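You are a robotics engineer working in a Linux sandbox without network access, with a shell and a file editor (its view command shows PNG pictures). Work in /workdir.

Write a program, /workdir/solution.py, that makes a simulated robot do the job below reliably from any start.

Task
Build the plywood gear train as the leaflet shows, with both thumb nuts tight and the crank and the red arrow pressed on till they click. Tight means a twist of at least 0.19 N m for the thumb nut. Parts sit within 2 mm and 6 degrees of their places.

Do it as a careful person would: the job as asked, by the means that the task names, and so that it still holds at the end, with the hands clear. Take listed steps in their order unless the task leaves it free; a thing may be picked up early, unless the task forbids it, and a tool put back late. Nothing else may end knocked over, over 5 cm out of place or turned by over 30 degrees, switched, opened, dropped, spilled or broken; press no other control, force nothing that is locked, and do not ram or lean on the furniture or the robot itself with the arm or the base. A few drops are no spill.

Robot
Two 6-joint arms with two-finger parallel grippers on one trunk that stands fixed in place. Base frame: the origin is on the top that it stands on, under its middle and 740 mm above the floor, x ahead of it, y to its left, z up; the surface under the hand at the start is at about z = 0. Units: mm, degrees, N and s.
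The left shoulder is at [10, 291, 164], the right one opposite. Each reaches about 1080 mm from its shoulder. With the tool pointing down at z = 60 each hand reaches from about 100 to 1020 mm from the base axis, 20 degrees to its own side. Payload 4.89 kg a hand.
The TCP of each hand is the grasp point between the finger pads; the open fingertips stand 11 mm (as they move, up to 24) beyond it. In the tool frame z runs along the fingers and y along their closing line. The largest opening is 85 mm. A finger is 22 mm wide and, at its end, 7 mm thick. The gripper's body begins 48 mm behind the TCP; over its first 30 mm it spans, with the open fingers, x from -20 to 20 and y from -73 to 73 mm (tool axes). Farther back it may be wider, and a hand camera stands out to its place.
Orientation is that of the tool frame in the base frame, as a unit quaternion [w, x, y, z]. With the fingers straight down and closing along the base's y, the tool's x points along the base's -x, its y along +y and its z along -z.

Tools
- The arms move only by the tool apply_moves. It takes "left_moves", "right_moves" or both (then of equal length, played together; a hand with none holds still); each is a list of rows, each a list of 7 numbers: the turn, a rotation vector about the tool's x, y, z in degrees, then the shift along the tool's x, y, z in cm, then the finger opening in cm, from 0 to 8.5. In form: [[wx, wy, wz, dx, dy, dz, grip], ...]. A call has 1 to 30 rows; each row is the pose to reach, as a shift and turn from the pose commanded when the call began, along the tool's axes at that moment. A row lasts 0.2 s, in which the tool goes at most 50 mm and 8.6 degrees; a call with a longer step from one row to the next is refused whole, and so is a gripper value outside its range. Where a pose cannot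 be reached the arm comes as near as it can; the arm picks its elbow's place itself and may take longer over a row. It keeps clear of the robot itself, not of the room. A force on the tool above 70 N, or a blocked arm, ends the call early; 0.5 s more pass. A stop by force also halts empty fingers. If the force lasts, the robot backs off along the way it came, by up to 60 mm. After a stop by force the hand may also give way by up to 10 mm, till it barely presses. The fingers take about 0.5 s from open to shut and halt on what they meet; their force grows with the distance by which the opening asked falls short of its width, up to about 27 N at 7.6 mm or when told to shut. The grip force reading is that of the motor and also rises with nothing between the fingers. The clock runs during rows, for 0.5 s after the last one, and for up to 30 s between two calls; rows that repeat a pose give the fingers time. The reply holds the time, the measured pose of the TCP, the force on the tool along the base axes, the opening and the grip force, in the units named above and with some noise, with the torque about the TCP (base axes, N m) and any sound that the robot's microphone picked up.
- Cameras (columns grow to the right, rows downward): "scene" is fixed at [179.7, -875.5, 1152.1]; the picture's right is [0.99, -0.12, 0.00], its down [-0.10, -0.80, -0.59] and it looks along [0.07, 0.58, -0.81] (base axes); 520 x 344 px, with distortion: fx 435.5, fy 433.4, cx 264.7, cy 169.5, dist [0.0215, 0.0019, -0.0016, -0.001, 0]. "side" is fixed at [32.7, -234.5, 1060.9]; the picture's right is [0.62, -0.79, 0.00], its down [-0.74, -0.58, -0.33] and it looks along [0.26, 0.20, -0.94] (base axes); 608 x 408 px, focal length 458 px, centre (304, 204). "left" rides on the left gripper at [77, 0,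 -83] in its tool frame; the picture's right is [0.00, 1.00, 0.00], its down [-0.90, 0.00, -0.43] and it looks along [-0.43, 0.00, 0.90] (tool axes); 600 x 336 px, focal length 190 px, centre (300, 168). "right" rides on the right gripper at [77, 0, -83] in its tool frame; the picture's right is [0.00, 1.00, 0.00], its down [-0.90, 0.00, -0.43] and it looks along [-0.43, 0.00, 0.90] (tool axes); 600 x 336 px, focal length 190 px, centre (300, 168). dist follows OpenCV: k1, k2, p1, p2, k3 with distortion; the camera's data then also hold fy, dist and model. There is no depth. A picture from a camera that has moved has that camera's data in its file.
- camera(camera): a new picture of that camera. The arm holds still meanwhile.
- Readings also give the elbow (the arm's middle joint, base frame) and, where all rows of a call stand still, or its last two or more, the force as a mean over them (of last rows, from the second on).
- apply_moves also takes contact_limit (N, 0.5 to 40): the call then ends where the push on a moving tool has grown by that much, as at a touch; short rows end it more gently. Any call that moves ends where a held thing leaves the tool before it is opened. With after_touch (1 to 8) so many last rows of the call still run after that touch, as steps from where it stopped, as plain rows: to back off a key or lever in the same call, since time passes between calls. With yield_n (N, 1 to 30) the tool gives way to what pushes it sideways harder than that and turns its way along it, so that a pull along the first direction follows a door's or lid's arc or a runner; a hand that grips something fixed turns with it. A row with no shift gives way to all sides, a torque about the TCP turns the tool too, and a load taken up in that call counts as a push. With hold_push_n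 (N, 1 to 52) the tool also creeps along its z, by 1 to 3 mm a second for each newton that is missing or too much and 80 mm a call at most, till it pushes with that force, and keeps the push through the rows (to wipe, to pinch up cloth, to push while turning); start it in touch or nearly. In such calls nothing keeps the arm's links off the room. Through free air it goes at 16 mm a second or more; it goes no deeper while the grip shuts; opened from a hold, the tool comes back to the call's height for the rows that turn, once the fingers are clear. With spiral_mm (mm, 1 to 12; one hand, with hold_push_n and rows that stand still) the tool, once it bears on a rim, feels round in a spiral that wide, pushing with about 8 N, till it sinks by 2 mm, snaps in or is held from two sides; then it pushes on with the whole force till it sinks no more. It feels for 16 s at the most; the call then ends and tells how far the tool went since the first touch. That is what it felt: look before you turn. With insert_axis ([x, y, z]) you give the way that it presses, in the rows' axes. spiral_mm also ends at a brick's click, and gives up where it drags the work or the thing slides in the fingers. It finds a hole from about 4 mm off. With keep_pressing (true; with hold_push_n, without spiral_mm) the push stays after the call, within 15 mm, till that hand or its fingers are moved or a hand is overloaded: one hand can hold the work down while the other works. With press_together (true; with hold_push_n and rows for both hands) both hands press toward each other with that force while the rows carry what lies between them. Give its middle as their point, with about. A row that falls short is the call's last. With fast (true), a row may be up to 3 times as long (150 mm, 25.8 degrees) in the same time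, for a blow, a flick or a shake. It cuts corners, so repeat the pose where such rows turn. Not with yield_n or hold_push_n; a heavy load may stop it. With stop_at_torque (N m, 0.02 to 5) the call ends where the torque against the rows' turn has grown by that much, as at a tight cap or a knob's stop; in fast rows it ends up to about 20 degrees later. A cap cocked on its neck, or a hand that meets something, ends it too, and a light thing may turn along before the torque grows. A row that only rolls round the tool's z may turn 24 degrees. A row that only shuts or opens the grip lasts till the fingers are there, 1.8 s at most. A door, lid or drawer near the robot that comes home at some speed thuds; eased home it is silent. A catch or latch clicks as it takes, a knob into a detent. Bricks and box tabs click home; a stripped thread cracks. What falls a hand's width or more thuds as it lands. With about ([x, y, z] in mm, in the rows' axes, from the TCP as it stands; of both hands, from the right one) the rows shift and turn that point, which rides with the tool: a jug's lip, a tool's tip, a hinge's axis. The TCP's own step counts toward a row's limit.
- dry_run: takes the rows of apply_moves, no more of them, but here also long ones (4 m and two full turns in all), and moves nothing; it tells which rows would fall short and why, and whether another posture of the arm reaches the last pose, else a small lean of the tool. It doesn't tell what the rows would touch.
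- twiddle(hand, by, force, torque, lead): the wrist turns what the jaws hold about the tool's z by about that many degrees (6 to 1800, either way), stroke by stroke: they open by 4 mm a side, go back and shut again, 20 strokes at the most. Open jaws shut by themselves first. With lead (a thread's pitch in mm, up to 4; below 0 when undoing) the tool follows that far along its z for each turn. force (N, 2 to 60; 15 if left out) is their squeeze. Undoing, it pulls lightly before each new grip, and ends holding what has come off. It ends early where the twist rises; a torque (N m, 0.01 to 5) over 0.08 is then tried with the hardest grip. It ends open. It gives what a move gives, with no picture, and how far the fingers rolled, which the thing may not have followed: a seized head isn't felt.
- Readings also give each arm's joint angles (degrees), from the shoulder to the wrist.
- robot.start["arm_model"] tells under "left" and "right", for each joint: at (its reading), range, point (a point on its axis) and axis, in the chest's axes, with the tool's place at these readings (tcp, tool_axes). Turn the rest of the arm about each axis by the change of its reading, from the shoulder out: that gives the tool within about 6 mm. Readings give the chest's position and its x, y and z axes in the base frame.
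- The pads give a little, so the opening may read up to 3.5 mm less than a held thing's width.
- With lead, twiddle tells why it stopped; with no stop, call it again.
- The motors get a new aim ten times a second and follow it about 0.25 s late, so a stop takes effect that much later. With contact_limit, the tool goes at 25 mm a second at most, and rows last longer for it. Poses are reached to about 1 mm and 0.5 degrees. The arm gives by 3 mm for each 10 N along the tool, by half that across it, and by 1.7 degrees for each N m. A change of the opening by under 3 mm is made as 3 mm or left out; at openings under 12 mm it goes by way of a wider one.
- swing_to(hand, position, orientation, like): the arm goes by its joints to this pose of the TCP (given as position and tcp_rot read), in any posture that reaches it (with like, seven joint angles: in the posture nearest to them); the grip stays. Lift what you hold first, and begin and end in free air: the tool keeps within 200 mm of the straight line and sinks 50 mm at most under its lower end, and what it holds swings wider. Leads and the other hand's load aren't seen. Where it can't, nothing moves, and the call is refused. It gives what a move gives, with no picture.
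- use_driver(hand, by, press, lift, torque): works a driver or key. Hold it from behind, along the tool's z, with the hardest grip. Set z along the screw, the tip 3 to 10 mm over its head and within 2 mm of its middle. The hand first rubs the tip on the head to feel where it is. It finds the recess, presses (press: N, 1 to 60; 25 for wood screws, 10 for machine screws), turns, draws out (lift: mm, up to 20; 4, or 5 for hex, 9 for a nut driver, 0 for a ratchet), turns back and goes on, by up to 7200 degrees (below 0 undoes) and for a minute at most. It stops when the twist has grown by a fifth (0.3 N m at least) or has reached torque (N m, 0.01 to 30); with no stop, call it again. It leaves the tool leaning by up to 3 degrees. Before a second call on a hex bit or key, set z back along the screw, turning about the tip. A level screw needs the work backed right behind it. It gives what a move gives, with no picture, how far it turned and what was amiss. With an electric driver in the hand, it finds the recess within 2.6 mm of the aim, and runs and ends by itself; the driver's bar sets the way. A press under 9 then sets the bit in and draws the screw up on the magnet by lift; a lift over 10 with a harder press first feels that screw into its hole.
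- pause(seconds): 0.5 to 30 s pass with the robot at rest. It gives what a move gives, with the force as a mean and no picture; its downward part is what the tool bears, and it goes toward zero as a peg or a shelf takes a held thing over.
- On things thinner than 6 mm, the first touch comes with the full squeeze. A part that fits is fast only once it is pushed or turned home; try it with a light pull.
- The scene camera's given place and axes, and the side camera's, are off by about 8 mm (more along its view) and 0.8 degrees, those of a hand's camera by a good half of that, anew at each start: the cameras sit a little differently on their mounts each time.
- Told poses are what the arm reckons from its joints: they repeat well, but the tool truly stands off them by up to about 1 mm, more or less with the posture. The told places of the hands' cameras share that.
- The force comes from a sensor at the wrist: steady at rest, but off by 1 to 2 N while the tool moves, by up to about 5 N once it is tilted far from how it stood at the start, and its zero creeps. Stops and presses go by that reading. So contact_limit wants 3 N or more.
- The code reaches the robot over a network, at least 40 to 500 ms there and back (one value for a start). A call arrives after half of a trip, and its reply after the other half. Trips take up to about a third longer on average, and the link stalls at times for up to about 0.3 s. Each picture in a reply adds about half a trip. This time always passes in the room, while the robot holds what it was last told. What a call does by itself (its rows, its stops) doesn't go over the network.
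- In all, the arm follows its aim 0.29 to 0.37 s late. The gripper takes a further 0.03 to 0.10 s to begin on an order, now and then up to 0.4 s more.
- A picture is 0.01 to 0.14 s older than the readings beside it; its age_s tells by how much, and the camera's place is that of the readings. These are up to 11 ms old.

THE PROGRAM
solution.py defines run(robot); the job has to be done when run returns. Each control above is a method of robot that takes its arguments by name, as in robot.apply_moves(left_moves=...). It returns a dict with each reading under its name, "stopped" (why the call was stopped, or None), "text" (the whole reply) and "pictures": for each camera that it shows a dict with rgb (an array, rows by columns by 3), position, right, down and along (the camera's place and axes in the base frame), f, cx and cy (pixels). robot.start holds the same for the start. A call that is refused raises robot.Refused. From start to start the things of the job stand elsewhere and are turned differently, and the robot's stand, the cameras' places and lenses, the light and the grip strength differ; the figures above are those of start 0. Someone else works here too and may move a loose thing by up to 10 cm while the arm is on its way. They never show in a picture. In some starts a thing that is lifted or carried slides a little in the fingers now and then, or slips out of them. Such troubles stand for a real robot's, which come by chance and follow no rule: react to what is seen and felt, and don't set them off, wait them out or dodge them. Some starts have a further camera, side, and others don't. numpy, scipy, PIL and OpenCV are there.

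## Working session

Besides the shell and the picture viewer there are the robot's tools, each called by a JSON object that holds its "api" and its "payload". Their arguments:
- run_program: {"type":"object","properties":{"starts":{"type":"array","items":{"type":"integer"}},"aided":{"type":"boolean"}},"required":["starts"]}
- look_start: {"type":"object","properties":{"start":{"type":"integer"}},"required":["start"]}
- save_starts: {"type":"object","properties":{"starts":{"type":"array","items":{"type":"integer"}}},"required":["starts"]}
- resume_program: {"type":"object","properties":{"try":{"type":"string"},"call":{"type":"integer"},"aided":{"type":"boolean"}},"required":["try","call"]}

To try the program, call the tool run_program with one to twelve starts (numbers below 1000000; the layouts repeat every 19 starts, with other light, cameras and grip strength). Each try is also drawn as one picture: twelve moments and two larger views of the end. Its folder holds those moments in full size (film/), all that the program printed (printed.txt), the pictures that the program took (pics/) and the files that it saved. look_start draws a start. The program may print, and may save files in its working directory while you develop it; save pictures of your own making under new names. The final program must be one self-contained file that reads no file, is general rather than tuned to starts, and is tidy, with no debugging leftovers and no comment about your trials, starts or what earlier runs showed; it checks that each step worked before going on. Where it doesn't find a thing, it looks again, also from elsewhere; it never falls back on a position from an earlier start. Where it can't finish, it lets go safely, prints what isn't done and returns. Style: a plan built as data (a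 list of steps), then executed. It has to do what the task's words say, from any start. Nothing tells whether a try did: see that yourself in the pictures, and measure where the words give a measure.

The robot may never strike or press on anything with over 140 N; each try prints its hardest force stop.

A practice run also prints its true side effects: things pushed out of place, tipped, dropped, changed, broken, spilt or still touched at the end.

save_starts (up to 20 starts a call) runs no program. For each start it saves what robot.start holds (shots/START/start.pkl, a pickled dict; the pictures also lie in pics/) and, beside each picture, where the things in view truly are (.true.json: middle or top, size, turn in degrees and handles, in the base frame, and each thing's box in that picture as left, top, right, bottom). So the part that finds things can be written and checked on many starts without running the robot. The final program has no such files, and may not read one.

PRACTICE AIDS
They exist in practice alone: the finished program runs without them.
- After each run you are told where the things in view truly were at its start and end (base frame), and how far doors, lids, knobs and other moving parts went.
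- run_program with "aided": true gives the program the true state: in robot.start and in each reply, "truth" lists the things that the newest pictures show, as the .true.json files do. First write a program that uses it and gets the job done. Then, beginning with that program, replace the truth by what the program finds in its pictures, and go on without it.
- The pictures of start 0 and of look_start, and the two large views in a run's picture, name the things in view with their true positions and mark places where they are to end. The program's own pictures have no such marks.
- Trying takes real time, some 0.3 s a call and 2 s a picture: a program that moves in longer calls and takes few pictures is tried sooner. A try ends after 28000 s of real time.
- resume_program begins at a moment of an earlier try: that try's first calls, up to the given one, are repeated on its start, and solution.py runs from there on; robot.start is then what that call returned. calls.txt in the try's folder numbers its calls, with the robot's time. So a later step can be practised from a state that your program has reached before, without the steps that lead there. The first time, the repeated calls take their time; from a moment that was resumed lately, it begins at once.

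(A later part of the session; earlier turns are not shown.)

```bash
cd /workdir && cat src/h_skills.py src/i_plan.py
```

```text
# ----------------------------------------------------------------------------
# Taking parts and fitting them.
# ----------------------------------------------------------------------------

TRIES = 8
HOVER = 108.0               # a load stays above this until the base has been seen again
TOUCH = 6.0                 # N
PUSHES = (14, 26, 38, 52)   # N, one after the other till a hub clicks
TIGHT = 0.27                # N m
ASKEW = 3.0                 # the arrow and the crank may point off by less than this
THREAD = 1.0                # mm a turn
WIGGLES = (1.5, -1.5, 3, -3, 4.5, -4.5, 7, -7)      # turns that are tried where teeth stand on teeth
IN_HAND = (3, 1, 0.3, 0.3, 1, 3)                    # how far a load may lie off in the fingers,
SLID = (5, 1, 2, 0.5, 8, 3)                         # how far if it has slid (with z along the camera's ray),
ON_PIN = (0.4, 0.4, 5, 0.5, 0.5, 5)                 # and how far a part on its pin


@dataclass(eq=False)
class Step:
    """A part and its seat."""
    kind: Kind
    where: str
    x: float                    # along the base
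    z: float                    # the height of the part's underside
    entry: float                # the height at which it meets its pin
    driver: float = None        # the axle whose gear it meshes with or sits on
    fasten: object = None       # what is done once it has slid down
    proud: float = 0.0          # how far above its seat it stands till then

    def __str__(self):
        return f"the {self.kind.name} {self.where}"


class Handler(Planner):
    """Takes parts, sees how they lie in the hand, and sets them down."""

    def seize(self, part, move, views):
        """Brings the hand to the part, with a last look on the way, and shuts it."""
        arm, kind, upward = move.arm, part.kind, self.on_base(part)
        self.park(self.other(arm))
        self.set_grip(arm, move.opening)
        if not self.go(arm, backed(part.pose @ move.grasp, APPROACH, upward)):
            self.failed.append(part.pose @ move.grasp)
            raise Trouble(f"there is no clear way to the {kind.name}")
        view, solids = self.picture(arm), self.solids(part)
        pose, support = fit(kind, part.pose, [view], solids, FLAT)
        if support > 0.2 and norm(apply(pose, kind.middle) - part.middle) < 3.5:
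            spread = FLAT if off_level(part.pose) < 4 else FREE
            part.pose, _ = fit(kind, pose, [view, view, *views], solids, spread, (1.5, 1, 1))
        elif len(self.failed) < 2:
            self.failed.append(part.pose @ move.grasp)
            raise Trouble(f"the {kind.name} seems to have moved")
        tool = part.pose @ move.grasp
        self.feel(arm, tool, TOUCH, backed(tool, APPROACH - 10, upward))
        if norm(arm.pose[:3, 3] - tool[:3, 3]) < 3:
            self.set_grip(arm, 0)
        if arm.grip or not -4.5 < arm.opening - move.width < 2.5:
            self.failed.append(tool)
            self.set_grip(arm, move.opening)
            self.glide(arm, backed(tool, APPROACH, upward))
            raise Trouble(f"the fingers did not close on the {kind.name} as they should")
        arm.load, arm.origin, arm.span = part, part.pose, move.width
        arm.hold = inverse(arm.pose) @ part.pose
        arm.hold[1, 3] = inverse(move.grasp)[1, 3]

    def take(self, part, move, views):
        self.seize(part, move, views)
        self.glide(move.arm, backed(part.pose @ move.grasp, APPROACH, self.on_base(part)))

    def see_load(self, view):
        """Finds how the load lies in the hand. Returns how well that fits."""
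        arm = view.arm
        kind, expected = arm.load.kind, view.tool @ arm.hold
        axes = view.tool @ shift(apply(arm.hold, kind.middle))
        pose, support = fit(kind, expected, [view], (), IN_HAND, axes=axes)
        axes = axes @ turn(aligning(Z, (apply(arm.hold, kind.middle) - arm.mount[:3, 3]) * (1, 0, 1)))
        slides = [axes @ nudge([across, 0, 0, 0, pitch, 0]) @ inverse(axes) @ expected
                  for across, pitch in itertools.product((0, -3.5, 3.5, -7, 7), (0, -8, 8))]
        slid, better = max((fit(kind, start, [view], (), SLID, (3, 2, 1.5, 1, 1, 1), axes) for start in slides),
                           key=lambda result: result[1])
        if better > support + 0.07:
            pose, support = slid, better
        arm.load.pose, arm.hold = pose, inverse(view.tool) @ pose
        return support

    def release(self, arm):
        part, arm.load = arm.load, None
        part.pose = arm.pose @ arm.hold
        self.set_grip(arm, arm.span + RELEASE)

    def rise(self, arm):
        """Draws the hand straight up, also from a push."""
        self.follow(arm, straight(arm.aim, backed(arm.aim, APPROACH, True)), 25)

    def set_down(self, arm, goal):
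        self.travel(arm, backed(goal @ inverse(arm.hold), APPROACH, True))
        self.see_load(self.picture(arm))
        tool = goal @ inverse(arm.hold)
        self.feel(arm, backed(tool, -3, True), 4, backed(tool, APPROACH - 10, True))
        self.release(arm)
        self.rise(arm)

    def recover(self):
        """Gets the hands clear, and puts a load back where it was taken."""
        for arm in self.arms:
            for _ in range(2):
                with contextlib.suppress(Trouble):
                    if arm.load in self.fitted.values():
                        self.release(arm)
                    if arm.pose[2, 3] < 160:
                        self.rise(arm)
                    if arm.load:
                        self.set_down(arm, arm.origin)
                    break


class Builder(Handler):
    """Fits parts on the base."""

    def gear_on(self, axle):
        return next(part for step, part in self.fitted.items() if step.x == axle and step.kind in GEARS)

    def seat(self, step, driven=True):
        """Where the step's part belongs, turned to suit the gear that drives it."""
        spin = 0.0
        if driven and step.driver is not None:
            spin = yaw_of(self.gear_on(step.driver).pose) - yaw_of(self.base.pose)
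            spin = -wrap(spin, 36) / RATIO if step.kind in GEARS else wrap(spin, 90)
        return self.base.pose @ flat(step.x, 0, step.z, spin)

    def over(self, arm, step, twin, z):
        """The tool's pose with the load over its seat at that height."""
        return shift(0, 0, z - step.z) @ self.seat(step) @ twin @ inverse(arm.hold)

    @staticmethod
    def height(kind, pose):
        """How high the underside of an upright part is."""
        return apply(pose, kind.middle)[2] - kind.middle[2]

    def read_shaft(self, gear):
        """Finds how a fitted gear and its square are turned."""
        views = self.look_round(self.nearest_arm(gear.middle), apply(gear.pose, (gear.kind.height - 8) * Z))
        if views and self.refit_base(views[-1]) > STILL_THERE:
            self.refit_spin(gear, views, np.arange(-0.5, 0.5, 0.25) * TOOTH[gear.kind])
            gear.pose = read_square(gear, views, self.solids(gear))

    def refit_spin(self, gear, views, spins=(0,)):
        fits = [fit(gear.kind, gear.pose @ turn(spin * Z), views, self.solids(gear), (0.3, 0.3, 0.3, 0.01, 0.01, 5))
                for spin in spins]
        pose, support = max(fits, key=lambda result: result[1])
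        if support > 0.25:
            gear.pose = gear.pose @ turn(wrap(yaw_of(pose) - yaw_of(gear.pose)) * Z)

    def line_up(self, arm, step):
        """Sees how the load, the base and the driving gear stand. Returns whether the base is in its place."""
        view = self.picture(arm)
        if self.see_load(view) < 0.15:
            raise Trouble(f"the {step.kind.name} has turned in the fingers")
        if self.refit_base(view) < STILL_THERE:
            return False
        if step.driver is not None:
            self.refit_spin(self.gear_on(step.driver), [view])
        return True

    def bring_over(self, arm, step, twin):
        """Brings the load to just above its pin."""
        for _ in range(3):
            self.travel(arm, self.over(arm, step, twin, HOVER))
            if self.line_up(arm, step):
                self.feel(arm, self.over(arm, step, twin, step.entry + 7), 4, self.over(arm, step, twin, HOVER - 3))
                if self.line_up(arm, step):
                    return
                self.rise(arm)
            self.find_base_again(arm)
        raise Trouble("the base is not to be seen well enough")

    def lower(self, arm, step, tool):
        """Slides the load down from that pose of the tool. It feels for the pin where the load bears
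        on a rim, and turns a gear a little where it stands on teeth."""
        rest, wiggles, spirals = step.z + step.proud, [0, *WIGGLES], 3
        while True:
            self.feel(arm, backed(tool, rest - 6 - self.height(step.kind, tool @ arm.hold), True), TOUCH + 2, tool)
            above = self.height(step.kind, arm.pose @ arm.hold) - rest
            if above < 1.8:
                return
            if step.kind in GEARS and step.driver is not None and 3.5 < above < 8.5 and len(wiggles) > 1:
                self.feel(arm, backed(arm.aim, 2, True), TOUCH)
                tool = about((arm.aim @ arm.hold)[:3, 3], (wiggles[1] - wiggles.pop(0)) * Z) @ arm.aim
            elif spirals:
                self.play(arm, [arm.aim] * 3, hold_push_n=8, spiral_mm=4, insert_axis=(-arm.pose[2, :3]).tolist())
                tool, spirals = arm.aim, spirals - 1
            elif above < min(6, step.entry - rest - 4):
                return
            else:
                raise Trouble(f"the {step.kind.name} does not go down")

    def straighten(self, arm, step, twin):
        """Turns the load on its pin to lie as the leaflet shows. The gear that drives it turns along."""
        pose, gear = arm.aim @ arm.hold, self.gear_on(step.driver)
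        spin = wrap(yaw_of(self.seat(step, False) @ twin) - yaw_of(pose))
        self.feel(arm, about(pose[:3, 3], spin * Z) @ backed(arm.aim, 0.3, True), TOUCH)
        gear.pose = gear.pose @ turn(spin * (-RATIO if step.kind in GEARS else 1) * Z)

    def find_on_pin(self, step, part, views):
        """Finds a part on its pin. Returns how far above its seat it is, or None if it is not seen there."""
        if not views:
            return None
        self.refit_base(views[-1])
        kind, seat = part.kind, self.seat(step)
        upright = turn(aligning(part.pose[:3, 2], Z * np.sign(part.pose[2, 2]))) @ part.pose
        starts = [shift(apply(seat, kind.middle + above * Z) - apply(upright, kind.middle)) @ upright
                  for above in np.arange(0, min(step.entry - step.z, 26), 3.2)]
        pose, support = max((fit(kind, start, views, self.solids(part), ON_PIN) for start in starts),
                            key=lambda result: result[1])
        above = self.height(kind, pose) - step.z
        if support < 0.24 or above < -2.2 or norm((apply(pose, kind.middle) - apply(seat, kind.middle))[:2]) > 2:
            return None
        part.pose = pose
        return above

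    def look_at_pin(self, step):
        target = apply(self.seat(step), step.kind.middle)
        return self.look_round(self.nearest_arm(target), target, max(130, 1.6 * step.kind.radius))

    def slide_on(self, arm, step, twin):
        """Puts the load on its pin, lets go and sees that it is down; if need be, from all sides."""
        part = arm.load
        self.lower(arm, step, self.over(arm, step, twin, step.entry + 4))
        if step.driver is not None:
            self.straighten(arm, step, twin)
        self.release(arm)
        above = self.find_on_pin(step, part, [self.picture(arm)])
        self.rise(arm)
        if above is None or above > step.proud + 2.5:
            above = self.find_on_pin(step, part, self.look_at_pin(step))
        if above is None or above > step.proud + 2.5:
            raise Trouble(f"the {step.kind.name} is not down on its seat")
        self.fitted[step] = part

    def locate(self, step):
        """The part for the step and pictures that show it. It may have been left or have fallen on its pin."""
        seat = self.seat(step)
        part = min(self.hunt(step.kind), key=lambda thing: norm(thing.middle - seat[:3, 3]))
        if norm((part.pose - seat)[:2, 3]) < 8:
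            views = self.look_at_pin(step)
            if self.find_on_pin(step, part, views) is not None:
                return part, views
        return part, self.study(part)

    def put_on(self, step):
        """Brings a part to its seat, by way of the table where one grasp won't do. Returns the arm that did."""
        for _ in range(5):
            part, views = self.locate(step)
            seat = self.seat(step)
            move = self.choose_move(part, seat)
            self.take(part, move, views)
            if move.direct:
                twin = inverse(seat) @ move.goal
                self.bring_over(move.arm, step, twin)
                self.snaps = 0
                self.slide_on(move.arm, step, twin)
                return move.arm
            self.set_down(move.arm, move.goal)
        raise Trouble(f"the {step.kind.name} can't be taken the right way")

    def stand_over(self, first, place, opening, sweep=0):
        """Brings a hand upright above the place, with room to roll by that sweep; the first one if it can.
        Returns the arm and its tool's pose at the place."""
        for arm in (first, self.other(first)):
            self.park(self.other(arm))
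            for swing in sorted(range(-180, 180, 15), key=abs):
                tool = pointing_down(place, arm.facing + swing)
                rolled = tool @ np.array([turn(roll * Z) for roll in range(0, sweep + 1, 15)])
                if self.gaps(arm, rolled, opening, self.solids(*self.fitted.values())).min() > 8:
                    self.set_grip(arm, opening)
                    if self.go(arm, backed(tool, 45, True)):
                        return arm, tool
        raise Trouble("neither hand has room over the base")

    def twiddle(self, arm, **arguments):
        """Turns a nut stroke by stroke. Returns whether it got as tight as asked."""
        reply = self.call("twiddle", hand=arm.name, **arguments)
        arm.aim, arm.grip = arm.pose, arm.opening
        return "torque asked for" in reply["text"]

    def screw_down(self, arm, step):
        """Runs the nut down its thread till it is tight. One that jams on the way is turned back a little."""
        nut, width = self.fitted[step], NUT.handles[0].width
        reach = (tip_reach(width) + 3) * Z
        arm, tool = self.stand_over(arm, apply(self.seat(step), reach), width + 13, 180)
        self.find_on_pin(step, nut, [self.picture(arm)])
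        tool[:3, 3] = apply(self.seat(step), reach)
        if self.feel(arm, backed(tool, self.height(NUT, nut.pose) - step.z, True), TOUCH):
            raise Trouble("the fingers do not go round the thumb nut")
        for _ in range(7):
            left = arm.pose[2, 3] - tool[2, 3]
            tight = self.twiddle(arm, by=float(np.clip(360 * left / THREAD, 360, 1440)), torque=TIGHT,
                                 lead=THREAD if left > 0 else 0.05)
            if arm.opening < width - 3:
                del self.fitted[step]
                raise Trouble("the thumb nut is not between the fingers")
            if tight:
                seen = self.find_on_pin(step, nut, [self.picture(arm)])
                if (arm.pose[2, 3] - tool[2, 3] if seen is None else seen) < 2.5:
                    return self.rise(arm)
                self.twiddle(arm, by=-180, lead=-THREAD)
                self.set_grip(arm, width + 13)
        raise Trouble("the thumb nut does not get tight")

    def press_home(self, arm, step):
        """Presses the hub with the shut fingertips till it clicks."""
        if not self.snaps:
            arm, tool = self.stand_over(arm, apply(self.seat(step), (ARROW.height + tip_reach(0)) * Z), 0)
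            self.feel(arm, backed(tool, -2, True), TOUCH)
            if not self.snaps and abs(arm.pose[2, 3] - tool[2, 3] - step.proud) > 3:
                del self.fitted[step]
                raise Trouble(f"the fingertips do not meet the {step.kind.name} where it should be")
            for push in PUSHES:
                if not self.snaps:
                    self.play(arm, [arm.aim] * 8, hold_push_n=push)
            self.rise(arm)
        if not self.snaps:
            raise Trouble(f"the {step.kind.name} does not click")
        self.true_up()

    def true_up(self):
        """Sees to it that the arrow and the crank point as the leaflet shows. Either may turn the other."""
        pointers = [step for step in self.fitted if step.fasten is Builder.press_home]
        for _ in range(4):
            if not sum(map(self.point, pointers)):
                return
        raise Trouble("the arrow and the crank do not point the same way")

    def point(self, step):
        """Looks where a part on a square points, and turns it if it is off. Returns whether it was."""
        part, views = self.fitted[step], self.look_at_pin(step)
        if not views or self.refit_base(views[-1]) < STILL_THERE:
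            raise Trouble("the base is not to be seen well enough")
        self.refit_spin(part, views, range(-90, 91, 10))
        seat = self.seat(step, False)
        if abs(wrap(yaw_of(part.pose) - yaw_of(seat))) < ASKEW:
            return False
        for arm in self.arms_by_distance(part.middle):
            move = self.direct_move(arm, part, seat)
            if move:
                self.seize(part, move, views)
                self.straighten(arm, step, np.eye(4))
                self.release(arm)
                self.rise(arm)
                break
        return True

    def attempt(self, step, arm):
        if step not in self.fitted:
            if step.fasten is Builder.press_home:
                self.read_shaft(self.gear_on(step.driver))
            arm = self.put_on(step)
        if step.fasten:
            step.fasten(self, arm, step)

    def carry_out(self, step):
        """Does one step of the plan, trying again where something goes wrong."""
        self.failed = []
        for arm in self.arms:
            arm.caution = CAUTION
        for count in range(TRIES):
            try:
                return self.attempt(step, self.arms[count % 2])
            except Trouble as trouble:
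                print(f"{step}: {trouble}")
                self.recover()
        raise Trouble(f"{step} went wrong {TRIES} times")


# ----------------------------------------------------------------------------
# The plan, in the leaflet's order.
# ----------------------------------------------------------------------------

SCREWED = {"fasten": Builder.screw_down, "proud": 5.8}
PRESSED = {"fasten": Builder.press_home, "proud": 1.2}
PLAN = [
    Step(SHORT_SPACER, "on the third axle", AXLES[2], WASHER_TOP, AXLE_TOPS[2]),
    Step(TALL_SPACER, "on the fourth axle", AXLES[3], WASHER_TOP, AXLE_TOPS[3]),
    Step(PINION, "on the first axle", AXLES[0], WASHER_TOP, AXLE_TOPS[0]),
    Step(DOUBLE_GEAR, "on the second axle", AXLES[1], WASHER_TOP, AXLE_TOPS[1], driver=AXLES[0]),
    Step(DOUBLE_GEAR, "on the third axle", AXLES[2], WASHER_TOP + 9, AXLE_TOPS[2], driver=AXLES[1]),
    Step(OUTPUT_GEAR, "on the fourth axle", AXLES[3], WASHER_TOP + 18, AXLE_TOPS[3], driver=AXLES[2]),
    Step(SLEEVE, "on the first post", POSTS[0], PLATE_TOP, POST_TOP),
    Step(SLEEVE, "on the second post", POSTS[1], PLATE_TOP, POST_TOP),
    Step(BRIDGE, "on the sleeves", 0, BRIDGE_SEAT, SQUARE_TOP),
    Step(NUT, "tight on the first post", POSTS[0], NUT_SEAT, POST_TOP, **SCREWED),
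    Step(NUT, "tight on the second post", POSTS[1], NUT_SEAT, POST_TOP, **SCREWED),
    Step(ARROW, "pressed on the output gear", AXLES[3], SHOULDER, SQUARE_TOP, driver=AXLES[3], **PRESSED),
    Step(CRANK, "pressed on the drive pinion", AXLES[0], SHOULDER, SQUARE_TOP, driver=AXLES[0], **PRESSED),
]


def run(robot):
    builder, to_do = Builder(robot), list(PLAN)
    try:
        builder.survey()
        while to_do:
            builder.carry_out(to_do[0])
            to_do.pop(0)
        print("The gear train is built.")
    except Trouble as trouble:
        print(f"Stopped, because {trouble}. Not done: {'; '.join(map(str, to_do))}.")
    builder.recover()
    for arm in builder.arms:
        with contextlib.suppress(Trouble):
            builder.park(arm)
```

```bash
cd /workdir && cat src/c_arm.py src/f_bench.py
```

```text
# ----------------------------------------------------------------------------
# The arms: their kinematics and their bulk.
# ----------------------------------------------------------------------------

UPPER_ARM, FOREARM, ARM_OFFSET, WRIST_LINK, TOOL_LENGTH = 425.0, 392.0, 134.0, 100.0, 242.0
CAMERA_MOUNT = frame(Y, (-0.9026, 0, -0.4305), (-0.4305, 0, 0.9026), (77, 0, -83))
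OPEN = 85.0
CAUTION = 5.0       # kept between a hand and its own arm; it grows where the robot stops a hand short
HAND_BULK = np.array([(0, -69, -50, 35), (0, 69, -50, 35), (0, -44, 2, 34), (0, 44, 2, 34),
                      (88, 0, -102, 35), (-21, 0, -99, 64)], float)     # as the robot reckons it against itself


def tip_reach(opening):
    """How far the fingertips stand beyond the TCP; they swing on a link as they shut."""
    return math.sqrt(57.5 ** 2 - (opening / 2 - 5.7) ** 2) - 33.35


def pointing_down(position, camera_side, lean=0.0):
    """A tool pose with its camera toward that heading; a positive lean puts the fingers under it."""
    return shift(position) @ turn(camera_side * Z) @ turn((180 - lean) * Y) @ turn(180 * Z)


def finger_solids(opening):
    tip, y = tip_reach(opening), opening / 2
    solids = [box(-20, 20, -40, 40, -110, -48)]
    for s in (-1, 1):
        solids += [box(-11, 11, s * y, s * (y + 9), tip - 44, tip),
                   box(-18, 18, s * (y - 1), s * (y + 32), tip - 90, tip - 40)]
    return solids


def hand_balls(opening):
    """Balls (x, y, z, radius) in the tool's frame that cover the gripper and its camera."""
    tip, y = tip_reach(opening), opening / 2
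    balls = [(x, s * (y + out), tip - back, 0) for s in (-1, 1) for x in (-11, -4, 4, 11)
             for back, out in ((0, 0), (0, 7), (6, 0), (9, 8.5), (18, 0), (18, 9), (28, 9))]
    for s in (-1, 1):
        balls += [(x, s * (y + out), tip - 50, 13) for x in (-8, 8) for out in (8, 24)]
        balls += [(0, s * (y + 20), tip - 72, 25), (0, s * 52, -78, 27), (0, s * 16, -68, 25)]
    balls += [(0, 0, -115, 50), (0, 0, -160, 46), (-42, 0, -104, 34), (80, 0, -101, 30), (55, 0, -122, 22)]
    return np.array(balls, float)


def placed(poses, balls):
    """The balls in each of the poses."""
    centres = balls[:, :3] @ poses[:, :3, :3].transpose(0, 2, 1) + poses[:, None, :3, 3]
    return np.concatenate([centres, np.broadcast_to(balls[:, 3:], centres.shape[:2] + (1,))], 2)


def ball_gaps(a, b):
    """For each pose, the least gap between two sets of balls."""
    apart = np.sqrt(sum((a[:, :, None, k] - b[:, None, :, k]) ** 2 for k in range(3)))
    return (apart - a[:, :, None, 3] - b[:, None, :, 3]).min((1, 2))


def solid_gaps(balls, solids, table=True):
    """For each pose, the least gap between its balls and the table or the solids."""
    gaps = (balls[..., 2] - balls[..., 3]).min(1) if table else np.full(len(balls), np.inf)
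    centres, radii = np.ascontiguousarray(balls[..., :3]), balls[..., 3]
    low = np.array([(centres[..., k] - radii).min() for k in range(3)]) - 20
    high = np.array([(centres[..., k] + radii).max() for k in range(3)]) + 20
    for solid in solids:
        extent = np.abs(solid.pose[:3, :3]) @ solid.half
        if (solid.pose[:3, 3] + extent > low).all() and (solid.pose[:3, 3] - extent < high).all():
            gaps = np.minimum(gaps, (solid.distance(centres) - radii).min(1))
    return gaps


class Arm:
    """One arm. The sums are those of the right arm; the left one is its mirror image."""

    def __init__(self, name, start):
        model = start["arm_model"][name]
        self.name = name
        self.side = 1 if name == "left" else -1
        self.mirror = np.array([1.0, -self.side, 1.0])
        self.root = np.array(model["point"][0]) + start["chest position"]
        self.limits = np.delete(np.array(model["range"]), 2, 0) + (3, -3)
        self.home = pointing_down((330, self.root[1] + 80 * self.side, 260), 180 + 20 * self.side)
        self.front = np.array([330.0, 250 * self.side, 0])
        self.mount = CAMERA_MOUNT
        self.cast = np.zeros(2)
        self.load, self.origin = None, None     # the part in the fingers, and the pose that it was taken from
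        self.hold, self.span = np.eye(4), 0.0   # its pose in the tool's frame, and its width across the fingers
        self.caution = CAUTION
        self.read(start)
        self.aim, self.grip = self.pose, min(OPEN, self.opening)

    def read(self, reply):
        w, x, y, z = reply[self.name + "_tcp_rot"]
        self.pose = shift(reply[self.name + "_position"])
        self.pose[:3, :3] = Rotation.from_quat([x, y, z, w]).as_matrix()
        self.opening = reply[self.name + "_width"]
        self.squeeze = reply[self.name + "_finger_force"]
        self.force = np.array(reply[self.name + "_force"])

    @property
    def facing(self):
        """The heading of the side of the hand that has the camera."""
        return heading(self.pose[:3, 0])

    def _plane(self, wrists):
        """The arm's swing, and the directions along and across its plane."""
        away = (wrists - self.root) * self.mirror
        far = np.maximum(np.hypot(away[:, 0], away[:, 1]), ARM_OFFSET)
        swing = np.arctan2(away[:, 1], away[:, 0]) - np.arcsin(ARM_OFFSET / far)
        ahead = np.column_stack([np.cos(swing), np.sin(swing), 0 * swing])
        return swing, ahead, np.cross(Z, ahead)

    def wrist_coordinates(self, poses):
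        """The wrist's place, its link's slope and its last two joints, for each tool pose."""
        wrists = poses[:, :3, 3] - TOOL_LENGTH * poses[:, :3, 2]
        _, ahead, across = self._plane(wrists)
        x, z = poses[:, :3, 0] * self.mirror, poses[:, :3, 2] * self.mirror
        link = unit(np.cross(z, across))
        angles = [np.arctan2((link * ahead).sum(1), link[:, 2]), np.arccos((z * across).sum(1).clip(-1, 1)),
                  np.arctan2((np.cross(x, link) * z).sum(1), -(link * x).sum(1))]
        return np.column_stack([wrists, *np.degrees(angles)])

    def poses_at(self, coordinates):
        _, ahead, across = self._plane(coordinates[:, :3])
        slope, bend, roll = np.radians(coordinates[:, 3:]).T[..., None]
        link = ahead * np.sin(slope) + Z * np.cos(slope)
        z = across * np.cos(bend) + np.cross(across, link) * np.sin(bend)
        x = -link * np.cos(roll) - np.cross(z, link) * np.sin(roll)
        x, z = x * self.mirror, z * self.mirror
        poses = np.tile(np.eye(4), (len(x), 1, 1))
        poses[:, :3] = np.stack([x, np.cross(z, x), z, coordinates[:, :3] + TOOL_LENGTH * z], 2)
        return poses

    def posture(self, poses):
        """Joint angles, whether they can be had, and balls that cover the links, for each pose."""
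        coordinates = self.wrist_coordinates(poses)
        swing, ahead, across = self._plane(coordinates[:, :3])
        slope = np.radians(coordinates[:, 3:4])
        link = ahead * np.sin(slope) + Z * np.cos(slope)
        wrist = (coordinates[:, :3] - self.root) * self.mirror
        end = wrist - WRIST_LINK * link - ARM_OFFSET * across
        out, up = (end * ahead).sum(1), end[:, 2]
        cosine = (out ** 2 + up ** 2 - UPPER_ARM ** 2 - FOREARM ** 2) / (2 * UPPER_ARM * FOREARM)
        bend = np.arccos(cosine.clip(-1, 1))
        lift = np.arctan2(out, up) - np.arctan2(FOREARM * np.sin(bend), UPPER_ARM + FOREARM * np.cos(bend))
        joints = np.column_stack([np.degrees([swing, lift, bend, lift + bend - slope[:, 0] + np.pi / 2]).T,
                                  coordinates[:, 4:]])
        possible = ((joints >= self.limits[:, 0]) & (joints <= self.limits[:, 1])).all(1)
        possible &= (np.abs(joints[:, 2] - 89) < 69) & (np.abs(joints[:, 4] - 90) < 38) & (out > 30)
        possible &= (joints[:, 1] > -49.5) | (np.abs(joints[:, 0] + 60.5) > 24.5)      # the elbow and the mast
        elbow = UPPER_ARM * (ahead * np.sin(lift)[:, None] + Z * np.cos(lift)[:, None])
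        z = poses[:, :3, 2] * self.mirror
        balls = [(0 * end - Z * down, radius) for down, radius in ((150, 78), (105, 68), (55, 63), (0, 63))]
        balls += [(across * y, 63) for y in (50, 100, 150)]
        balls += [(across * 138 + elbow * k, 53) for k in np.linspace(0.14, 1, 8)]
        balls += [(elbow + across * y, 60) for y in (80, 20)]
        balls += [(elbow + (end - elbow) * k + across * 7, 42) for k in np.linspace(0.15, 1, 8)]
        balls += [(end + across * y, 44) for y in (-10, 65, 130)]
        balls += [(wrist - link * 50, 42), (wrist, 46), (wrist - z * 20, 44), (wrist + z * 45, 42)]
        return joints, possible, np.stack([np.column_stack([centre * self.mirror + self.root,
                                                            np.full(len(end), radius)])
                                           for centre, radius in balls], 1)

    def balls(self, parked=False):
        """The whole arm as it stands, or as it does when it is parked."""
        pose = (self.home if parked else self.pose)[None]
        return np.concatenate([self.posture(pose)[2], placed(pose, hand_balls(self.opening)[::-1][:27])], 1)

    def reaches(self, poses, load, other, solids, daring):
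        """Which poses the arm can take, clear of itself and the other arm, and with its links clear of the solids."""
        _, possible, links = self.posture(poses)
        hand = placed(poses, np.vstack([HAND_BULK, load[::5] + (0, 0, 0, 15)]))
        return (possible & (ball_gaps(hand, links[:, :15]) > self.caution - daring)
                & (ball_gaps(links[:, 26:], links[:, :13]) > 30)
                & (ball_gaps(np.concatenate([links[:, 9:], hand], 1), other) > 20)
                & (solid_gaps(links[:, 15:], solids) > 15))


# ----------------------------------------------------------------------------
# Finding the things on the table and keeping track of them.
# ----------------------------------------------------------------------------

KIT = (BRIDGE, OUTPUT_GEAR, DOUBLE_GEAR, DOUBLE_GEAR, PINION, ARROW, CRANK,
       NUT, NUT, SLEEVE, SLEEVE, SHORT_SPACER, TALL_SPACER)
FOUND = 0.3         # how sure a find has to be,
LIKELY = 0.5        # and how sure to need no second look
STILL_THERE = 0.33  # the share of the base's edges that has to be where it is expected
CLOSE = 190.0       # how far the camera is from a thing that it studies
LEANS = (0, 10, -10, 20, -20, 30, -30)
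STEEP_LAST = (-20, -10, 0, 10, 20, 30)


def around(place, reach):
    return place[0] - reach, place[0] + reach, place[1] - reach, place[1] + reach


def room_walls(left, leaflet):
    """The wall on the left, and the one behind the leaflet with its window sill."""
    return [box(-500, 900, left, left + 50, 0, 1500), box(leaflet.pose[0, 3] + 150, 1000, -1200, 1200, 0, 1500)]


def read_square(gear, views, solids):
    """A gear looks alike from tooth to tooth; its square tells which tooth is which. Returns its pose."""
    spins = [gear.pose @ turn(spin * Z) for spin in range(0, 180, TOOTH[gear.kind])]
    up = shift(0, 0, gear.kind.height - SQUARE.height)
    supports = [fit(SQUARE, pose @ up, views, solids, (0.5, 0.5, 0.3, 0.01, 0.01, 0.01), (1.5, 1, 0.7))[1] for pose in spins]
    return spins[int(np.argmax(supports))] if max(supports) > 0.12 else gear.pose


class Bench(Rig):
    """The robot with its eyes."""

    def __init__(self, robot):
        super().__init__(robot)
        self.base = None
        self.left = self.arms[0].root[1] + 170
        self.fitted = {}
        self.failed = []    # tool poses in which a grasp did not work
        self.ranges = itertools.cycle((250, 330, 200))

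    def picture(self, arm):
        self.call("pause", seconds=0.5)
        return View(self.robot.camera(camera=arm.name)["pictures"][arm.name], arm, self.other(arm))

    def park(self, arm):
        if norm(arm.pose[:3, 3] - arm.home[:3, 3]) > 10:
            self.travel(arm, arm.home)

    def look_at(self, arm, target, distance, swing=0, leans=LEANS, slack=180):
        """A picture of the target with the camera swung round the hand by about that much, or None."""
        side = arm.facing + swing
        options = sorted(itertools.product(leans, range(-slack, slack + 1, 30)),
                         key=lambda option: leans.index(option[0]) + abs(option[1]) / 45)
        poses = np.array([pointing_down((0, 0, 0), side + more, lean) for lean, more in options])
        poses[:, :3, 3] = target - (poses @ arm.mount @ np.r_[unit((0, -0.2, 1)) * distance, 1])[:, :3]
        for pose in poses[self.gaps(arm, poses, arm.opening, self.solids(arm.load)) > 15][:12]:
            if self.go(arm, pose):
                return self.picture(arm)
        return None

    def overview(self, x):
        """A picture from high up by each hand."""
        waiting = list(self.arms)
        for arm in self.arms * 2:
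            if arm in waiting and self.go(arm, pointing_down((x, arm.front[1], 340), 180)):
                waiting.remove(arm)
        return [self.picture(arm) for arm in self.arms]

    def find_base(self):
        """Finds the base, the leaflet behind it and the wall on the left."""
        for arm in self.arms:
            self.glide(arm, shift(0, 0, max(0, 340 - arm.pose[2, 3])) @ arm.pose, 44)
        self.walls = [box(400, 800, -900, 900, 0, 280)]
        views = []
        for x in (330, 400, 260):
            views += self.overview(x)
            for view in views[:2]:
                view.arm.cast = colour_cast(view)
            search = Search(views, [])
            self.base, sure = search.find(BASE)
            if sure > 0.4:
                search.add(self.base)
                leaflet, sure = search.find(LEAFLET, (400, 640, -400, 500))
                if sure > 0.4:
                    self.things = [self.base, leaflet]
                    self.left = left_edge(views) or self.left
                    self.walls = room_walls(self.left, leaflet)
                    self.arms[0].home[1, 3] = min(self.arms[0].home[1, 3], self.left - 210)
                    return views
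        raise Trouble("the base and the leaflet are not to be seen")

    def scan(self, arm, distance=280):
        """Pictures of the arm's half of the table."""
        self.park(self.other(arm))
        places = ((210, 160), (400, 160), (400, 330), (400, 500), (210, 500), (210, 330))
        views = [self.look_at(arm, (x, self.left - 690 + y * arm.side, 10), distance,
                              -90 * arm.side - arm.facing, (10, 0, 20, -10)) for x, y in places]
        return [view for view in views if view]

    def circle_base(self, arm, distance):
        """Pictures of the base from four sides."""
        self.park(self.other(arm))
        views = [self.look_at(arm, self.base.pose[:3, 3] + PLATE_TOP * Z, distance, side * arm.side - arm.facing, slack=30)
                 for side in (90, 180, 270, 0)]
        return [view for view in views if view]

    def survey(self):
        """Finds how the cameras sit on the hands, and where everything is."""
        for distance in (230, 200, 260):
            far, close, views = self.find_base(), [], []
            for arm in self.arms:
                close += self.circle_base(arm, distance)
                views += self.scan(arm)
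            self.base.pose, support = calibrate(self.arms, self.base.pose, close, far[-2:])
            if support > 0.3:
                self.take_stock(far + close + views)
                return self.turn_cradle()
        raise Trouble("the cameras show the base too poorly")

    def take_stock(self, views):
        """Finds the boards, and the parts that are not yet fitted."""
        self.things = [thing for thing in self.things if thing.kind not in KIT] + list(self.fitted.values())
        search = Search(views, self.things)
        boards = sorted((kind for kind in BOARDS if not self.loose(kind)), key=lambda kind: -search.find(kind)[1])
        for kind in (*boards, *KIT):
            thing, sure = search.find(kind) if self.missing(kind) else (None, 0)
            if sure > FOUND:
                search.add(thing)
                self.things.append(thing)

    def turn_cradle(self):
        """The bridge plate lies on the side of its board that has the cradle."""
        for board, bridge in itertools.product(self.loose(BRIDGE_BOARD), self.loose(BRIDGE)):
            if apply(inverse(board.pose), bridge.middle)[1] < 0:
                board.pose = board.pose @ turn(180 * Z)

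    def loose(self, kind):
        return [thing for thing in self.things if thing.kind is kind and thing not in self.fitted.values()]

    def missing(self, kind):
        return sum(thing.kind is kind for thing in self.things) < (*BOARDS, *KIT).count(kind)

    def others(self, thing):
        return [other for other in self.things if other is not thing and other not in (arm.load for arm in self.arms)]

    def on_base(self, part):
        return self.base.solids()[0].distance(part.middle * (1, 1, 0)) < 0

    def spot(self, thing, views, reach):
        """Looks for the thing in the pictures, that far round its place: on the table, else on the base, else on
        what is built there. Returns how sure the find is; among the base's many edges it counts for less."""
        built = [part for part in self.fitted.values() if part.kind is not thing.kind]
        best, surest = thing.pose, 0.0
        for beneath in ([], [self.base], [self.base, *built])[:2 + bool(built)]:
            search, doubt = Search(views, self.others(thing), beneath), 0.12 * bool(beneath)
            pose, sure = search.polish(thing.kind, thing.pose, views)
            if sure < PLAIN:
                found, surer = search.find(thing.kind, around(thing.middle, reach))
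                if surer > sure + 0.03:
                    pose, sure = found.pose, surer
            if sure - doubt > surest:
                best, surest = pose, sure - doubt
            if surest > LIKELY:
                break
        if surest > FOUND:
            thing.pose = best
        return surest

    def nearest_arm(self, place):
        return self.arms_by_distance(place)[0]

    def arms_by_distance(self, place):
        return self.arms[::-1] if place[1] < 0 else self.arms

    def look_round(self, arm, target, distance=120):
        """Close pictures of the target from three sides."""
        self.park(self.other(arm))
        views = []
        for swing in (0, 70, 70):
            tries = (self.look_at(arm, target, distance + more, swing, STEEP_LAST) for more in (0, 50, 110))
            views += itertools.islice(filter(None, tries), 1)
        return views

    def study(self, thing):
        """Looks closely at a loose thing, and all round if it is gone. Returns the pictures that show it."""
        views, swings = [], [120, 120, 0]
        distance, swing = CLOSE, 0
        for _ in range(7):
            before = thing.middle
            arm = self.nearest_arm(before)
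            self.park(self.other(arm))
            view = self.look_at(arm, before, distance + thing.kind.radius / 2, swing, STEEP_LAST if views else LEANS)
            views += [view] if view else []
            sure = self.spot(thing, views, 140) if view else 0
            if sure > FOUND and distance == CLOSE and norm(thing.middle - before) < 30:
                views = self.walk_round(arm, thing, view, sure)
                if views:
                    return views
                break
            if sure < FOUND and not swings:
                break
            distance, swing = (CLOSE, 0) if sure > FOUND else (300, swings.pop())
        self.things.remove(thing)
        raise Trouble(f"the {thing.kind.name} is no longer where it was")

    def walk_round(self, arm, thing, first, sure):
        """Looks from other sides too where a find is in doubt, lies askew, or has a square or a collar to be read.
        Returns the pictures; none if they tell against the find."""
        kind = thing.kind
        plain = sure > LIKELY and off_level(thing.pose) < 4 and not self.on_base(thing) and not self.failed
        if plain and kind not in (*TOOTH, NUT):
            return [first]
        target = apply(thing.pose, (kind.height - 8) * Z) if kind in TOOTH and plain else thing.middle
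        views = [first, *self.look_round(arm, target, max(120, 1.6 * kind.radius))]
        if not plain and self.spot(thing, views, 40) < 0.8 * FOUND:
            return []
        solids, level = self.solids(thing), off_level(thing.pose) < 4
        starts = [thing.pose, thing.pose @ about(kind.middle, 180 * X)][:1 + (kind is NUT)]
        fits = [fit(kind, start, views, solids, FLAT if level else FREE, (2, 1.5, 1, 1)) for start in starts]
        thing.pose, _ = max(fits, key=lambda result: result[1])
        if self.on_base(thing):
            thing.pose, _ = fit(kind, thing.pose, views, solids, FREE, (2, 1.5, 1, 1))
        if kind in TOOTH:
            thing.pose = read_square(thing, views, solids)
        return views

    def hunt(self, kind):
        """The loose things of the kind; where one is missing, the whole table and the base are searched again."""
        if self.missing(kind):
            distance = next(self.ranges)
            views = [view for arm in self.arms for view in self.scan(arm, distance)]
            views += self.circle_base(self.nearest_arm(self.base.middle), distance - 30)
            self.take_stock(views)
            stray = Thing(kind, self.base.pose)
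            if self.missing(kind) and self.spot(stray, views, 180) > FOUND:
                self.things.append(stray)
        if not self.loose(kind):
            raise Trouble(f"no {kind.name} is to be seen")
        return self.loose(kind)

    def refit_base(self, view):
        """Fits the base anew and moves the parts on it along. Returns how well it fits."""
        hiding = [*self.fitted.values(), *filter(None, [view.arm.load])]
        solids = [solid for thing in hiding for solid in thing.solids()]
        level = flat(*self.base.pose[:2, 3], 0, yaw_of(self.base.pose))
        pose, support = fit(BASE, level, [view], solids, FLAT, (5, 3, 2, 1.5, 1, 1))
        if support > STILL_THERE:
            self.move_base(pose)
        return support

    def find_base_again(self, arm):
        """Looks for the base from higher up."""
        views = [self.look_at(arm, self.base.middle, 330, swing) for swing in (0, 90)]
        known = [thing for thing in self.others(self.base) if thing not in self.fitted.values()]
        base, sure = Search([view for view in views if view], known).find(BASE, around(self.base.middle, 160))
        if sure < FOUND:
            raise Trouble("the base is not where it was")
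        self.move_base(base.pose)

    def move_base(self, pose):
        change = pose @ inverse(self.base.pose)
        for thing in (self.base, *self.fitted.values()):
            thing.pose = rigid(change @ thing.pose)
```

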